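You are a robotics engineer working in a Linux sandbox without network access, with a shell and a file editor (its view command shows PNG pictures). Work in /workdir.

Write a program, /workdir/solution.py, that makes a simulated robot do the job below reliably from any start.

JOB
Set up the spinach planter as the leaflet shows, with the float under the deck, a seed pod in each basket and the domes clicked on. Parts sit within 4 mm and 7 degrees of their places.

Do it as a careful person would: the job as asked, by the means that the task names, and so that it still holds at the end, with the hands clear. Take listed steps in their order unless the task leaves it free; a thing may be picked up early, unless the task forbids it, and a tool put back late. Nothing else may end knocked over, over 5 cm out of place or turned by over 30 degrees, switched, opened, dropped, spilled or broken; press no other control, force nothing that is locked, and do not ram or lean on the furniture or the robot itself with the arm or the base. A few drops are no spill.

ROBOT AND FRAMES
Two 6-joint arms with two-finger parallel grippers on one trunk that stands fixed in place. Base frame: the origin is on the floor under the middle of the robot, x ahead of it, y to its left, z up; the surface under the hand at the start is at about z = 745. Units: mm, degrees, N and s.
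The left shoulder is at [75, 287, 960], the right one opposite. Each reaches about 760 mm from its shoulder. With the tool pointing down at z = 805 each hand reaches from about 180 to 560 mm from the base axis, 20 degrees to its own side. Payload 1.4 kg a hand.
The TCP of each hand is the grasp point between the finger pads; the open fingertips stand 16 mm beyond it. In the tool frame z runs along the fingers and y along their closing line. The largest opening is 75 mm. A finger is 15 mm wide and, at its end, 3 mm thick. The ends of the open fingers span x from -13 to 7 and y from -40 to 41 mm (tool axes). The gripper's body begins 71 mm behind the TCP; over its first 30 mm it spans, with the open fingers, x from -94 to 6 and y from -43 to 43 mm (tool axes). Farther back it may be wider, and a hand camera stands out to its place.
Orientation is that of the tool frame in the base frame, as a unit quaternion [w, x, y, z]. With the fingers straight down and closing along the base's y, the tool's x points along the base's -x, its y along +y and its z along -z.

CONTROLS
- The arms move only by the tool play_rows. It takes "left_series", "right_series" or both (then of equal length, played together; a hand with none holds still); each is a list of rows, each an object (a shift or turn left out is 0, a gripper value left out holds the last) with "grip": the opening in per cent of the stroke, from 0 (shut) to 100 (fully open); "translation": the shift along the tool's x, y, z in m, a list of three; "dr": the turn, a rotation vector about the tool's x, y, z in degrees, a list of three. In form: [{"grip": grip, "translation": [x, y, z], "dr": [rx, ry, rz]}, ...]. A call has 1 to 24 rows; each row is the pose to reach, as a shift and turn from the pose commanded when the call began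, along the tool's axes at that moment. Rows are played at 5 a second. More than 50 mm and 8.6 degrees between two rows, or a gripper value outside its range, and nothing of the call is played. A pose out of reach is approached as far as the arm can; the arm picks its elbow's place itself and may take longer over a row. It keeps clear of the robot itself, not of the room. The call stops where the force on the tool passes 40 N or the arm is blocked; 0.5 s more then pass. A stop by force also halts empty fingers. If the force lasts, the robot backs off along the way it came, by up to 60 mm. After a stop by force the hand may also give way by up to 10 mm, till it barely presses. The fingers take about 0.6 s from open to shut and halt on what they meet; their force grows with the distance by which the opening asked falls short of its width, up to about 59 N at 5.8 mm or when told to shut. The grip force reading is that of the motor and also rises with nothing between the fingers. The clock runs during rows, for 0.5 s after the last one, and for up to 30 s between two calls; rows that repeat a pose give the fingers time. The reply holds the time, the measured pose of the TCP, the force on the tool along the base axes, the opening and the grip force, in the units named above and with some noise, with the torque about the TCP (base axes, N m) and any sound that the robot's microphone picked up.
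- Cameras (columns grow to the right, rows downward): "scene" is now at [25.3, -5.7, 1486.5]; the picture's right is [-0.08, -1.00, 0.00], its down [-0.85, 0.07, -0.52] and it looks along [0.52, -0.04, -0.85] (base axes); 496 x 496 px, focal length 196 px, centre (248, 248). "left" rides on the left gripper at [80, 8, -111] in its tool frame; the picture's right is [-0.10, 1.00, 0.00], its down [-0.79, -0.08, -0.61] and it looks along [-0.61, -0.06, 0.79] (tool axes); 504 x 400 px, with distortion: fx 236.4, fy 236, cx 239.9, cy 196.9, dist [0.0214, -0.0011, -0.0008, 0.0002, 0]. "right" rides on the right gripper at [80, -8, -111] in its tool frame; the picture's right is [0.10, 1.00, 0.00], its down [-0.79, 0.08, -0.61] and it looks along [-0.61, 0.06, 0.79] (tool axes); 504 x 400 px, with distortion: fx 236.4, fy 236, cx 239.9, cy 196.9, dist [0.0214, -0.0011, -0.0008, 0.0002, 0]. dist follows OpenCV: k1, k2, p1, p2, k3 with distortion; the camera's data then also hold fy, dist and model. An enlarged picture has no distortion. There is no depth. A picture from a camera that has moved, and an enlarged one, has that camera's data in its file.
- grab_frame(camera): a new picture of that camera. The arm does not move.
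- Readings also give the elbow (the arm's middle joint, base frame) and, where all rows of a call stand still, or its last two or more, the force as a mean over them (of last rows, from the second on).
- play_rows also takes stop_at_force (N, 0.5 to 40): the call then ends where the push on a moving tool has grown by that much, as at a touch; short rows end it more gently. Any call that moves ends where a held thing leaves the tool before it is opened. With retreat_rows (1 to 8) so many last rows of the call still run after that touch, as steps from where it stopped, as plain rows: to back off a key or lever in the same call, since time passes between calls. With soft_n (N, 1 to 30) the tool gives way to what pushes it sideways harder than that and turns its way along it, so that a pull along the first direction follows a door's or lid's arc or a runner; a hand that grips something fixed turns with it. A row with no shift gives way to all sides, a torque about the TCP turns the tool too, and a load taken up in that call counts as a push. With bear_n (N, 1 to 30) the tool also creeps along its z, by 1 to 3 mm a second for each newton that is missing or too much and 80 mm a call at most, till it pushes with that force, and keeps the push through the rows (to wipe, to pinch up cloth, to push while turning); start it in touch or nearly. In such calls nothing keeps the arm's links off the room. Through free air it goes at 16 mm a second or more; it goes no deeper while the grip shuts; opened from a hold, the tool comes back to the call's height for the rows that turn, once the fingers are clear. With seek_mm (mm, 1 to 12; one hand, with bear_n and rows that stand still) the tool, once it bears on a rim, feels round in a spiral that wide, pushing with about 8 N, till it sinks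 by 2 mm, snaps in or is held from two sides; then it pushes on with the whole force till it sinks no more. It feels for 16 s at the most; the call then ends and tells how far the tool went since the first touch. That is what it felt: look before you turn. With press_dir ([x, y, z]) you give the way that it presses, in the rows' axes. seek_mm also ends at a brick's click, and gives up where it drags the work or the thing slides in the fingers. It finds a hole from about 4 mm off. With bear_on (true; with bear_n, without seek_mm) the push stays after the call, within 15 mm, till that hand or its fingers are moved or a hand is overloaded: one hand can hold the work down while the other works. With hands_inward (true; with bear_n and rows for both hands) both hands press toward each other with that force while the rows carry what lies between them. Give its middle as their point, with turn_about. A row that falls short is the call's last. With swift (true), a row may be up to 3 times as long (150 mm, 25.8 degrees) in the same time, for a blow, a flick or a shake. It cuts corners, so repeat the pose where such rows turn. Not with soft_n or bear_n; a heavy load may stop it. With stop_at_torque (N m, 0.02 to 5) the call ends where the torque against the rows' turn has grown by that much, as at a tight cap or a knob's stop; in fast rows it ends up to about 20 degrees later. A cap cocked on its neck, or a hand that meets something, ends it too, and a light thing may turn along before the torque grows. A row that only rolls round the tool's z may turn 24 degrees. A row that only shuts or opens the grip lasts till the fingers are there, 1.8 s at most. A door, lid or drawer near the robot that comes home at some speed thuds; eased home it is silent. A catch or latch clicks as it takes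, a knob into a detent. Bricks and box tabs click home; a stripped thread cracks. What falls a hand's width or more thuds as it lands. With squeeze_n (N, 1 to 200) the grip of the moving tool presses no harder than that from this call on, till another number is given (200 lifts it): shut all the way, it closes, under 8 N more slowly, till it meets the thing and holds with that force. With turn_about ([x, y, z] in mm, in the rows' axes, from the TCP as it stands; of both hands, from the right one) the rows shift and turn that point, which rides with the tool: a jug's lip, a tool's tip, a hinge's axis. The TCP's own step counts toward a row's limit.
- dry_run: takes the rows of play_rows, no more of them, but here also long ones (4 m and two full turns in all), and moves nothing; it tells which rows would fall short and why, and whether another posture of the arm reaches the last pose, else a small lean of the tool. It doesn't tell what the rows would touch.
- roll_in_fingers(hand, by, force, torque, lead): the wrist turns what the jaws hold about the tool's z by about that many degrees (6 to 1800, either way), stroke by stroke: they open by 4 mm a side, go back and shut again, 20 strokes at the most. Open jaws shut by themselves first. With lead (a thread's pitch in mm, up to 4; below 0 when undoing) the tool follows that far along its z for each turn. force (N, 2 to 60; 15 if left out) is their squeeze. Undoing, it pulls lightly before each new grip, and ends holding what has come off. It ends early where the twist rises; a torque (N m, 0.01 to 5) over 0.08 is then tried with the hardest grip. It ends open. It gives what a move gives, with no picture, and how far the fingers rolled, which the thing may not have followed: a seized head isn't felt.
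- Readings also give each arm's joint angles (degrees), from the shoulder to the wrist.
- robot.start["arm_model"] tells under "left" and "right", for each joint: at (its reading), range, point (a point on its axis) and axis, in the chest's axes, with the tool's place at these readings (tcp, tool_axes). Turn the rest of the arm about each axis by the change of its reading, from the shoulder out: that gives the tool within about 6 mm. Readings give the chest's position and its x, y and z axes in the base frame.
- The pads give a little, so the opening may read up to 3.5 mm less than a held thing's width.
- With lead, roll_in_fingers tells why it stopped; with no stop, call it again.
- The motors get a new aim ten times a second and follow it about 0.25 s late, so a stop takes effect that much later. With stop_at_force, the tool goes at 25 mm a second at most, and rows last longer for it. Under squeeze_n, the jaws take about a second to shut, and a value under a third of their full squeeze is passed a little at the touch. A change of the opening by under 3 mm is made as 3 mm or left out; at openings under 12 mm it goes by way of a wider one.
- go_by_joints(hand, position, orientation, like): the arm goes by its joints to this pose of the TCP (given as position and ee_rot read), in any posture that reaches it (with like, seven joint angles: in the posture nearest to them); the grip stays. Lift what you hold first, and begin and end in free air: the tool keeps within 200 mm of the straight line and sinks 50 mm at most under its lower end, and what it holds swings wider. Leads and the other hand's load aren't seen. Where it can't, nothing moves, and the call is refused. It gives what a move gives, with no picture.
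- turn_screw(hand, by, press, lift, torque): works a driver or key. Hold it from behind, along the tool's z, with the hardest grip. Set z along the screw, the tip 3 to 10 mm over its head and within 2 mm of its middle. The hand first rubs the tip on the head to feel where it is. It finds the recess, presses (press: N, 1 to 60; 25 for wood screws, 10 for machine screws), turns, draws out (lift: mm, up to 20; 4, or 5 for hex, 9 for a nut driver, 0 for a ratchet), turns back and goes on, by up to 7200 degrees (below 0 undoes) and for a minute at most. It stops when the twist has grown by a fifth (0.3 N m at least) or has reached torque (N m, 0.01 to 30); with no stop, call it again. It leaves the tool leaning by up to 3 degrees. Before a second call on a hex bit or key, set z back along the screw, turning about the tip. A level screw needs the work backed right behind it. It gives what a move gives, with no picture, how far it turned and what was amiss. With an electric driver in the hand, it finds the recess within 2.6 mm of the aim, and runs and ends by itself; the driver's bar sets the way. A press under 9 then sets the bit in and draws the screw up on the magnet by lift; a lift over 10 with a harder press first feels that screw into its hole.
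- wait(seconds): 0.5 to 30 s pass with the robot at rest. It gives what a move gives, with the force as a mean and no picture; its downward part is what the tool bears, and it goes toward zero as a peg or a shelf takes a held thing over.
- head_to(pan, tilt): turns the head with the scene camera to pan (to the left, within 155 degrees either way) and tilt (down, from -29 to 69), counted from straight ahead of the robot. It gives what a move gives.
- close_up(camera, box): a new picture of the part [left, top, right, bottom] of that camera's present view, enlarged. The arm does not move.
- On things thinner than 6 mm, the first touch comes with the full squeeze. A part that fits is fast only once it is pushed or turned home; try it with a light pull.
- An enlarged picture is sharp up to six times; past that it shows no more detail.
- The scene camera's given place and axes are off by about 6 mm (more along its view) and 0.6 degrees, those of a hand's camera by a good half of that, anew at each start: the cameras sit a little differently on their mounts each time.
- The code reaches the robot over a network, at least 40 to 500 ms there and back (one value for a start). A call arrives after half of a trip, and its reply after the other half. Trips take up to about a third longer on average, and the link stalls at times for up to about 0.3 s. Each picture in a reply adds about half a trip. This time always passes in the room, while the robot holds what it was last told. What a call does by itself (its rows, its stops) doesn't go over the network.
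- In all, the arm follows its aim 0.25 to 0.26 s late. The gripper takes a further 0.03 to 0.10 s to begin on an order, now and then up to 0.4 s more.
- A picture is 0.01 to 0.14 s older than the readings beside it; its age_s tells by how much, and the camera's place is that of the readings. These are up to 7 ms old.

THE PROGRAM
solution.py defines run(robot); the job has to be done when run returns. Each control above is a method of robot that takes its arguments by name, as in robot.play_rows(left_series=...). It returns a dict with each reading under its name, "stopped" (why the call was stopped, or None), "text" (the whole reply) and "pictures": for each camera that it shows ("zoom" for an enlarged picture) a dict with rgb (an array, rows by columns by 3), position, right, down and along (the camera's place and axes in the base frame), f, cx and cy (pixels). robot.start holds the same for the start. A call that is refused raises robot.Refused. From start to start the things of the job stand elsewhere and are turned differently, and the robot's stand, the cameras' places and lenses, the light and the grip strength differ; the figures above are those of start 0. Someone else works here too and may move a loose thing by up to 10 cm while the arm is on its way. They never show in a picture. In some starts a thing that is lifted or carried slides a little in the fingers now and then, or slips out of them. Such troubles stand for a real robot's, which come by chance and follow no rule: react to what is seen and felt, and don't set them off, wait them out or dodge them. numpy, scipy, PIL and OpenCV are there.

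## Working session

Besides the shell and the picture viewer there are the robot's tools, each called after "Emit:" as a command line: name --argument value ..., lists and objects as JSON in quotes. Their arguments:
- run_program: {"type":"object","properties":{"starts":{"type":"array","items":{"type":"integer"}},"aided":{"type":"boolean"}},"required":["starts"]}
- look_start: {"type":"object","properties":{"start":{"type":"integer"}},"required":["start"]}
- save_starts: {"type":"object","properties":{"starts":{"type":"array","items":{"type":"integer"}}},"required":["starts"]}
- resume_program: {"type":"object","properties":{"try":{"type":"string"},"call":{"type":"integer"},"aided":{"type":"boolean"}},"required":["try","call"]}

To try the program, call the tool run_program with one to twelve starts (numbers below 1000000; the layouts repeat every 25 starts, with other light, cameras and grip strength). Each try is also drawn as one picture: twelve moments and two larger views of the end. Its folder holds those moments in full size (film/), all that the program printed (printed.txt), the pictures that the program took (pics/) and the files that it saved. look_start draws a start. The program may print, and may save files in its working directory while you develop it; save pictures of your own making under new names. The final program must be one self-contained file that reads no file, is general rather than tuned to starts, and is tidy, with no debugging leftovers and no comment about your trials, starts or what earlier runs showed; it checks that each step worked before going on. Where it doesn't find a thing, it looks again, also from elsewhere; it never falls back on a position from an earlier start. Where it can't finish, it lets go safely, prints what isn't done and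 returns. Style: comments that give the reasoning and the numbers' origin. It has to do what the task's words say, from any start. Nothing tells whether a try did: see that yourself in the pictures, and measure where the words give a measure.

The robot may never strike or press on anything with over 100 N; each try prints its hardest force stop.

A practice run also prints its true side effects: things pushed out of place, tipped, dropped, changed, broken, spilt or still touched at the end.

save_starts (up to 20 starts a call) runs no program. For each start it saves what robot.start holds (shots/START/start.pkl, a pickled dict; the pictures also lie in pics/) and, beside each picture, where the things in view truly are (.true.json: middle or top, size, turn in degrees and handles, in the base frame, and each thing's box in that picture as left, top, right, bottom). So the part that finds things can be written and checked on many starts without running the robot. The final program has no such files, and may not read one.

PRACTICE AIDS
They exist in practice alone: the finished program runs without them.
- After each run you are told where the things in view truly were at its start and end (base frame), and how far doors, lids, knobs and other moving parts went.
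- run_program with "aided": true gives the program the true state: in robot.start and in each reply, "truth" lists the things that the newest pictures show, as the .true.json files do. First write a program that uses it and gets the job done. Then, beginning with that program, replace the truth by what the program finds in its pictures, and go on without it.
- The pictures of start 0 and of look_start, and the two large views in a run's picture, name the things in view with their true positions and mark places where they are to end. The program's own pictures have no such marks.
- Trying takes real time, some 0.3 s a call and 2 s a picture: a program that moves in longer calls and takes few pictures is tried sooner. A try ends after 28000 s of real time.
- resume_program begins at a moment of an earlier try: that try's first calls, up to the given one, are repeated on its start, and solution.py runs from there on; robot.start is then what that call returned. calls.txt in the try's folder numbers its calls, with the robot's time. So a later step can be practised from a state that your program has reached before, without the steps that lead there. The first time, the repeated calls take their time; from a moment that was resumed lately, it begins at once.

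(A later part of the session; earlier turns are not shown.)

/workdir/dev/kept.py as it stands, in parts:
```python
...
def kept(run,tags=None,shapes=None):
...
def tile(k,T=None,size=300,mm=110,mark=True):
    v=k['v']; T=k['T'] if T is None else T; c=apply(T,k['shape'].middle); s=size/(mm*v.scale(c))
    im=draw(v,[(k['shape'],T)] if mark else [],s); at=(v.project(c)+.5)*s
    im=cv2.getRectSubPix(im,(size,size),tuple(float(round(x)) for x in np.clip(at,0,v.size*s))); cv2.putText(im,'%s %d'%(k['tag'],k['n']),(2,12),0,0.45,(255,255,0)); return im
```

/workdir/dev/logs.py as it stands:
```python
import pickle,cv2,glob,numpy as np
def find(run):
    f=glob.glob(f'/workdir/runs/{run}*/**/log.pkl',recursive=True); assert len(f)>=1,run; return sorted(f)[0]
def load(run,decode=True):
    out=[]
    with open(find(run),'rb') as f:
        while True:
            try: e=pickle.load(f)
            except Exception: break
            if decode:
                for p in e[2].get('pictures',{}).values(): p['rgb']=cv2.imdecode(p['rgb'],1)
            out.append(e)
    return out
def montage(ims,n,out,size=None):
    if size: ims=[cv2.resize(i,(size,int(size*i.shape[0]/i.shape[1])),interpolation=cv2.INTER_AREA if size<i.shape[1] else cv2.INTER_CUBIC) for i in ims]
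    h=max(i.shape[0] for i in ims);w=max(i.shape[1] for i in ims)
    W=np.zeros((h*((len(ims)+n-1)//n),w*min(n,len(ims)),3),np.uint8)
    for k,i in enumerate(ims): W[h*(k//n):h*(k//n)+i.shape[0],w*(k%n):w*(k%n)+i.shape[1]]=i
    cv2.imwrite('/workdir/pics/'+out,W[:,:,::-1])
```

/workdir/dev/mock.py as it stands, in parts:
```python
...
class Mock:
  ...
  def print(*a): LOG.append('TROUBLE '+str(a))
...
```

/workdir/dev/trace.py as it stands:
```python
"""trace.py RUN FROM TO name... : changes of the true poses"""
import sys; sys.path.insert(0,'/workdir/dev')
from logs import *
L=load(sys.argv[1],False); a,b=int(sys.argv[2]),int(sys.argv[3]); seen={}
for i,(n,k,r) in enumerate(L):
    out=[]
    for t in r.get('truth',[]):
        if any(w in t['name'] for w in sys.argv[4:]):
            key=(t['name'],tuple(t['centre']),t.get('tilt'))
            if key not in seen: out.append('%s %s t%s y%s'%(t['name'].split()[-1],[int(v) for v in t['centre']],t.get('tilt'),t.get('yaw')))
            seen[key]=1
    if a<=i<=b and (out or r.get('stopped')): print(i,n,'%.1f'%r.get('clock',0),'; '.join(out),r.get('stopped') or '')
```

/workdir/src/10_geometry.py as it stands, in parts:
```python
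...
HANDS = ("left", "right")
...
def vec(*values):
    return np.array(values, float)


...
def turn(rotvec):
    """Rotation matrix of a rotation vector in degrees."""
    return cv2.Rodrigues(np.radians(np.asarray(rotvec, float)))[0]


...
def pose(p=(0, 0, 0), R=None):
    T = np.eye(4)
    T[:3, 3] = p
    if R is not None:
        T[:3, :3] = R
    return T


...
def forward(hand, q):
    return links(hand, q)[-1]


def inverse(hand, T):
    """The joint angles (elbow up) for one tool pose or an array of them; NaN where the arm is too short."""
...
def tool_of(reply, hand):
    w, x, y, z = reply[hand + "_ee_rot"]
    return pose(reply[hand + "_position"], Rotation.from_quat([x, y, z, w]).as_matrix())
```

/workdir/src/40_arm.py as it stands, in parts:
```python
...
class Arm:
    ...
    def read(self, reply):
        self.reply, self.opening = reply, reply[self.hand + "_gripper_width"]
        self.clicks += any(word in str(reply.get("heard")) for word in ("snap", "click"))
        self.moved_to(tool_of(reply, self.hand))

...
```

```bash
cd /workdir && python3 dev/trace.py 014_start9 466 493 dome | cut -c1-150; python3 dev/trace.py 014_start9 402 409 dome | cut -c1-150;  python3 dev/trace.py 014_start9 442 451 dome | cut -c1-150; awk -F'[][]' '$2>=469 && $2<=489' runs/014_start9/out.txt | grep -e settle -e fingers | cut -c1-200
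cat > /tmp/v.py <<'P'
exec(open('/workdir/dev/kept.py').read())
K=kept('014_start9',('seated',))
ims=[tile(k,size=240,mm=90,mark=False) for k in K if k['shape'].name in('basket','pod','dome')]
montage(ims[2:],6,'a.png')
P
python3 /tmp/v.py
```

```text
474 play_rows 711.8 dome [540, -368, 778] t4 y-166.0 
475 play_rows 713.4 dome [539, -369, 794] t4 y-165.0 
476 play_rows 717.1 dome [472, -83, 895] t3 y-151.0 
479 play_rows 719.3 dome [413, -86, 896] t4 y-151.0 
480 play_rows 720.7 dome [413, -86, 886] t3 y-150.0 
481 play_rows 721.4 dome [415, -86, 885] t3 y-153.0 
483 play_rows 723.0 dome [415, -86, 874] t3 y-151.0 
485 play_rows 724.5 dome [414, -86, 868] t3 y-151.0 
487 play_rows 726.2 dome [417, -81, 864] t8 y-164.0 
488 play_rows 728.4 dome [410, -91, 862] t17 y-144.0 
491 play_rows 732.4 dome [413, -90, 863] t15 y-146.0; dome [416, 27, 861] t0 y130.0; dome [417, -27, 861] t0 y28.0 
493 play_rows 735.3 dome [413, -90, 862] t15 y-146.0 
403 play_rows 623.3 dome [416, 24, 871] t3 y130.0 
405 play_rows 624.9 dome [416, 25, 867] t2 y130.0 
406 play_rows 625.8 dome [417, 25, 867] t2 y130.0 
407 play_rows 626.8 dome [415, 24, 864] t8 y131.0 
408 play_rows 628.9 dome [415, 27, 862] t0 y130.0 
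443 play_rows 674.1 dome [415, -32, 869] t2 y28.0 
444 play_rows 674.9 dome [416, -31, 869] t2 y26.0 
446 play_rows 676.5 dome [417, -30, 867] t2 y28.0 
447 play_rows 677.2 dome [416, -30, 867] t2 y28.0 
448 play_rows 678.2 dome [417, -27, 862] t0 y28.0 
[470] settle [-0.5  1.1 -1.3  0.2  0.4 -0.1] [ 0.   0.   0.2  0.  -0.2  0.3] [ 0.  -0.1  1.  -0.4 -0.4  0.3]
[471] settle [ 3.1 -0.9  2.1 -0.3 -0.1  0.2] [ 0.   0.  -0.5  0.   0.   0. ] [ 0.   0.1 -0.2  0.1 -0.1 -0. ]
[472] settle [ 2.4 -1.   1.7 -0.4 -0.   0.2] [ 0.   0.  -0.4  0.   0.   0. ] [ 0.   0.1 -0.6  0.4 -0.1  0. ]
[474] fingers 0 43.5 11.5
[481] settle [ 2.1  0.3  0.3  0.1 -0.2 -0.4] [0.  0.  0.  0.  0.  2.5] [ 0.   0.   0.1 -0.2  0.1  2.4]
[487] fingers 60 59.5 0.1
```

View /workdir/pics/a.png

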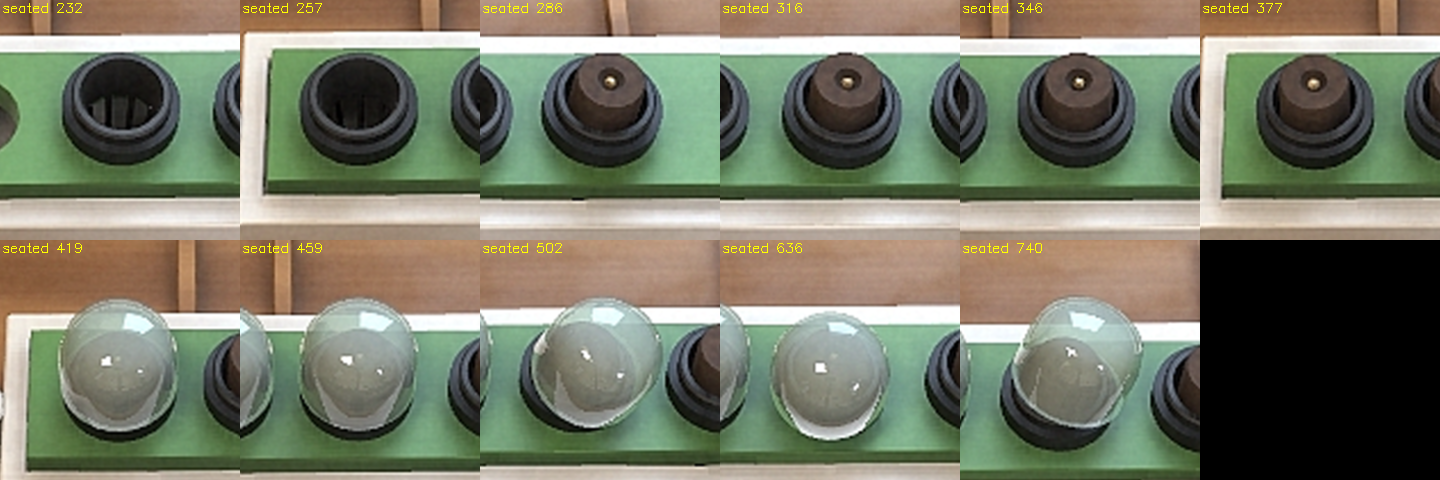

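```bash
cd /workdir && grep -c . runs/012_start0/out.txt; grep -e HEARD -e PRINT -e ===== runs/012_start0/out.txt | cut -c1-130 | head; cat > /tmp/f.py <<'P'
exec(open('/workdir/dev/base.py').read())
for run,a,b in (('014_start0',91,95),('013_start0',68,72)):
  L=load(run,False)
  for i in range(a,b):
    n,k,r=L[i]; t=[t for t in r.get('truth',[]) if 'deck' in t['name']]
    print(run,i,n,len(k.get('right_series',[])),r['clock'],r['right_position'],r['right_gripper_width'],r['right_gripper_force'],t and t[0]['centre'],r.get('heard'))
# friction: reconstruct the commanded pose and compare
for run in ('014_start0','014_start9','013_start3','013_start10'):
  L=load(run,False); cmd={h:tool_of(L[0][2],h) for h in HANDS}; prev={h:inverse(h,cmd[h]) for h in HANDS}; res={h:[] for h in HANDS}
  for n,k,r in L[1:]:
    if 'left_position' not in r: continue
    for h in HANDS:
        q=inverse(h,tool_of(r,h))
        if n=='go_by_joints' and k['hand']==h: w,x,y,z=k['orientation']; cmd[h]=pose(k['position'],Rotation.from_quat([x,y,z,w]).as_matrix())
        if h+'_series' in k:
            S=k[h+'_series']; P=[inverse(h,cmd[h]@pose(1000*vec(*s.get('translation',(0,0,0))),turn(s.get('dr',(0,0,0))))) for s in S]
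            cmd[h]=forward(h,P[-1])
            if r['stopped']: cmd[h]=tool_of(r,h)
            elif len(S)>3 and r[h+'_gripper_force']<3:
                d=P[-1]-P[-4]; res[h].append(np.where(abs(d)>0.4,(P[-1]-q)*np.sign(d),np.nan))
  for h in HANDS: print(run,h,len(res[h]),np.nanmedian(res[h],0),np.nanstd(res[h],0))
P
python3 /tmp/f.py 2>&1 | grep -v Warn
```

```text
125
[44] ===== float
[59] ===== deck
[84] ===== basket
[101] ===== basket
[116] ===== basket
[123] PRINT Traceback (most recent call last):
014_start0 91 play_rows 1 169.8 [463.6, -34.9, 793.0] 71.0 0.1 [466.0, -30.0, 775.0] None
014_start0 92 play_rows 1 171.3 [463.5, -35.0, 792.8] 56.5 58.5 [466.0, -30.0, 775.0] None
014_start0 93 play_rows 5 173.0 [462.0, -35.8, 807.7] 56.5 59.0 [465.0, -31.0, 789.0] None
014_start0 94 play_rows 14 175.9 [433.4, -22.7, 1008.5] 0.0 45.4 [454.0, -7.0, 775.0] None
Traceback (most recent call last):
  File "/tmp/f.py", line 6, in <module>
    print(run,i,n,len(k.get('right_series',[])),r['clock'],r['right_position'],r['right_gripper_width'],r['right_gripper_force'],t and t[0]['centre'],r.get('heard'))
                                                ~^^^^^^^^^
KeyError: 'clock'
```

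```bash
cd /workdir && wc src/*.py dev/*.py && cat build.sh resume.sh && cat src/55_stock.py
```

```text
   151    693   5098 src/10_geometry.py
   292   2017  14702 src/20_vision.py
   276   2074  14266 src/30_shapes.py
   290   2010  16093 src/40_arm.py
   271   1950  15114 src/50_scene.py
   147   1067   8871 src/55_stock.py
   185   1316   9834 src/60_plan.py
   482   3384  28467 src/70_job.py
    31     87   1632 dev/base.py
    52    147   2908 dev/calib0.py
    40    113   2284 dev/calib1.py
    43    158   2711 dev/calib2.py
    44    148   2967 dev/common.py
    15     55    785 dev/data.py
    55    181   2858 dev/exp_collect.py
    25     71   1439 dev/exp_fine.py
    37     91   2270 dev/exp_press.py
    32    114   2197 dev/exp_shapes.py
    23     45   1313 dev/exp_survey.py
   107    786   6641 dev/harness.py
    26    135   1828 dev/kept.py
     5     13    238 dev/kept0.py
    15     42    758 dev/kin0.py
    19     64    946 dev/logs.py
    68    300   4155 dev/mock.py
     1     16     63 dev/only1.py
    57    177   3619 dev/shapefit.py
    23    135   1755 dev/t.py
    12     60   1062 dev/t2.py
    12     63    675 dev/trace.py
  2836  17512 157549 total
#!/bin/bash
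# build.sh exp.py  -> dev build with an experiment's run(); build.sh dev -> full program with log; build.sh final
cd /workdir
case $1 in
 final) cat src/*.py | grep -v '# dev$' > solution.py;;
 dev) cat src/*.py dev/harness.py > solution.py;;
 *) cat src/*.py dev/harness.py "$@" > solution.py;;
esac
python3 -m py_compile solution.py && wc -l solution.py; date
#!/bin/bash
# resume.sh RUN K [extra.py] -> dev build that goes on from checkpoint K of that run; prints the call number
cd /workdir
cat src/*.py dev/harness.py $3 > solution.py
python3 - <<P
import pickle,base64
b=open('runs/$1/state%02d.pkl'%$2,'rb').read(); print('call',pickle.loads(b)['n'])
open('solution.py','a').write('\n_STATE = %r\n'%base64.b64encode(b))
P


class Scene:
    """What stands where: the tank with what is fitted in it, and the parts that wait."""

    def __init__(self, robot):
        self.head = head = Head(robot)
        self.wanted = [FLOAT, DECK] + 4 * [BASKET, POD, DOME] + 2 * [POST] + [BAR]
        self.fitted = []  # the parts in the planter, with poses in the tank's frame
        self.loose = []   # the parts that wait
        fit = find_long_part(head.look(corners((250, -380, BOARD_Z), (650, 330, 830))), TANK, TANK_HEIGHT, [BOARD_Z], range(-12, 13, 3))
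        if fit.support < 0.6:
            fit = find_long_part(head.look(None), TANK, TANK_HEIGHT, [BOARD_Z], range(-45, 46, 3))
        view = head.look(apply(fit.pose, corners((-50, -185, 0), (240, 185, 70))))
        fit = Fit(view, TANK, fit.pose, spread((20, 20, 8), (0.6, 0.6, 4)))
        if fit.support < 0.6:
            raise Trouble("the tank is not in sight")
        self.tank = level(fit.pose, BOARD_Z)
        head.anchor(fit.pose, self.tank)
        view.pose = head.correction @ view.given
        self.last_seen = {}
        for shape, foot in ((DECK, BOARD_Z + 10), (BAR, BOARD_Z)):  # the deck comes on two 10 mm blocks
            view.blockers = self.assembly()
            self.last_seen[shape] = level(find_long_part(view, shape, shape.height, [foot], range(-9, 10, 3)).pose, foot)
        dev_frame(self)  # dev
        views = self.wide_views()
        self.board, self.clutter = Board(views, self.tank), []
        self.holder = Thing(HOLDER, level(find_holder(views[2], self.tank).pose, BOARD_Z))
        self.list_long_parts(view, views[2])
        for wide in views:
            self.clutter += Search(wide, self.board, self.solids() + self.clutter).clutter()
        self.list_round_parts(views)

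    def assembly(self):
        return placed(TANK, self.tank) + [solid.at(self.tank) for thing in self.fitted for solid in thing.solids]

    def solids(self, without=()):
        return self.assembly() + [solid for thing in self.loose + [self.holder] if thing not in without for solid in thing.solids]

    def room(self, without=(), more=()):
        return Room(self.board.solids + TRUNK + self.clutter + self.solids(without) + list(more))

    def wide_views(self):
        return [self.head.look(corners((180, low, BENCH_Z), (720, low + 560, 800))) for low in (180, -280, -740)]

    def tank_view(self, more=np.zeros((0, 3))):
        tall = any(thing.shape is POST for thing in self.fitted) or DOME not in self.wanted
        return self.head.look(np.vstack([apply(self.tank, corners((-50, -185, 0), (50, 185, 250 if tall else 120))), more]))

    # -- the long parts ------------------------------------------------------
    def trace_up(self, view, shape, height, T, feet):
        """The pose of a long part that stood at T: there still, or wherever it has got to; None if not in sight."""
        fit = Fit(view, shape, T, spread((3, 3, 0.2), (0.05, 0.05, 1)))
        note("trace", height, round(fit.support, 2), round(fit.weakest, 2), fit.count, gap(T, fit.pose))  # dev
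        if fit.weakest > 0.55:
            return fit.pose
        wide = self.head.look(np.vstack([at[:3, 3] + corners((-170, -300, 0), (170, 300, 60)) for at in (T, self.tank)]))
        wide.blockers = view.blockers
        T = find_long_part(wide, shape, height, feet, heading(T[:3, 0]) + np.arange(-36, 37, 3)).pose
        close = self.head.look(apply(T, corners((-50, -190, 0), (50, 190, height))), 8)
        close.blockers = view.blockers
        flat = [level(T, z) for z in (BENCH_Z, BOARD_Z, BOARD_Z + 10) if abs(z - T[2, 3]) < 8]
        fits = [Fit(close, shape, start, spread((5, 5, 0.2), (0.05, 0.05, 2)), reaches=(8, 6, 4, 2.5, 2)) for start in flat]
        free = Fit(close, shape, T, spread(8, (3, 8, 3)), reaches=(8, 6, 4, 2.5, 2))
        fit = max(fits + [free], key=lambda f: f.weakest - 0.1 * (f is free))
        keep("moved", close, TANK if isinstance(shape, Group) else shape, fit.pose)  # dev
        note("MOVED", height, [round(f.weakest, 2) for f in fits + [free]], round(fit.support, 2), fit.pose[:3, 3], rotvec(fit.pose))  # dev
        return fit.pose if fit.support > 0.6 else None

    def find_tank(self, view):
        """Bring the tank's pose up to date, as it is loose; returns how far it has moved."""
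        members = [(TANK, np.eye(4))] + [(thing.shape, thing.pose) for thing in self.fitted if thing.shape is DECK]
        group = Group(members, [solid for thing in self.fitted if thing.shape is not DECK for solid in thing.solids])
        T = self.trace_up(view, group, TANK_HEIGHT, self.tank, [BOARD_Z])
        if T is None:
            raise Trouble("the tank is not in sight")
        moved = float(np.linalg.norm(apply(T, BAR.ends) - apply(self.tank, BAR.ends), axis=1).max())
        # A view that an arm partly hides is good to about half a millimetre only.
        if moved > 1 or not view.blockers:
            self.tank = level(T, BOARD_Z) if abs(T[2, 3] - BOARD_Z) < 3 and T[2, 2] > 0.9998 else T
        return moved

    def list_long_parts(self, view, side_view):
        self.loose = []
        for shape in (DECK, BAR):
            if shape in self.wanted:
                view.blockers = [solid for thing in self.loose for solid in thing.solids]
                T = self.trace_up(view, shape, shape.height, self.last_seen[shape], [BOARD_Z + 5, BOARD_Z + TANK_HEIGHT])
                if T is not None:
                    self.last_seen[shape] = T
                    self.loose.append(Thing(shape, T))
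        for hole in HOLDER.holes if POST in self.wanted else ():
            side_view.blockers = self.solids()
            fit = Fit(side_view, POST, self.holder.pose @ hole, spread((1, 1, 0.2), (1, 1, 1)), reaches=(4, 3, 2))
            note("hole", round(fit.support, 2), fit.count)  # dev
            if fit.support > 0.65:
                self.loose.append(Thing(POST, self.holder.pose @ hole))

    # -- the round parts -----------------------------------------------------
    def sought(self):
        """The kinds of round part that may lie about."""
        missing = self.wanted.count(POST) > sum(thing.shape is POST for thing in self.loose)
        return [shape for shape in (FLOAT, BASKET, POD, DOME) if shape in self.wanted] + [POST] * missing

    def search(self, view):
        """The round parts that a view shows on the wood, each with its quality."""
        tall = [thing for thing in self.loose if thing.shape in (DECK, BAR, POST)]
        view.blockers = self.solids(without=[thing for thing in self.loose if thing not in tall])
        found = Search(view, self.board, view.blockers + self.clutter).all(self.sought())
        return [(Thing(shape, T), quality) for shape, T, quality in found]

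    def list_round_parts(self, views):
        for thing, quality in sorted(sum((self.search(view) for view in views), []), key=lambda f: -f[1]):
            if quality > 0.63 and all(norm(thing.middle - other.middle) > 22 for other in self.loose):
                self.loose.append(thing)
                note("survey", round(quality, 2), off_truth(thing.shape, thing.pose))  # dev

    def merge(self, thing):
        """Take in a part as a hand camera saw it, in place of what was listed there."""
        self.loose = [other for other in self.loose if norm(thing.middle - other.middle) > 22] + [thing]

    # -- checking ------------------------------------------------------------
    def seated(self, view, seat):
        """The part as it sits in its seat, in the tank's frame; None if the picture does not show it there."""
        shape, T = seat.shape, self.tank @ seat.pose
        view.blockers = [s.at(self.tank) for s in TANK.walls] + self.assembly()[len(TANK.solids):]
        fit = Fit(view, shape, T, spread((2, 2, 0.5), (1, 1, 1)), reaches=(5, 3, 2, 2))
        free = Fit(view, shape, fit.pose, spread(5, 5), reaches=(8, 5, 3, 2, 2))
        keep("seated", view, shape, fit.pose)  # dev
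        note("seated", shape.name, round(fit.support, 2), round(fit.weakest, 2), fit.count, round(fit.surprise, 1), gap(T, fit.pose), "free", round(free.support, 2), gap(T, free.pose), "TRUE", in_tank(shape, fit.pose))  # dev
        if not dev_seated(shape, T):  # dev
            return None  # dev
        return Thing(shape, inv(self.tank) @ fit.pose if shape in (FLOAT, DECK, POST) else seat.pose)

    def survey(self, seat=None):
        """Look everything over, the arms being out of sight; tells whether the seat has got its part."""
        view = self.tank_view()
        self.find_tank(view)
        thing = seat and self.seated(view, seat)
        if thing:
            self.fitted.append(thing)
            self.wanted.remove(thing.shape)
        if self.wanted:
            views = self.wide_views()
            self.list_long_parts(views[1], views[2])
            self.list_round_parts(views)
        return bool(thing)
```

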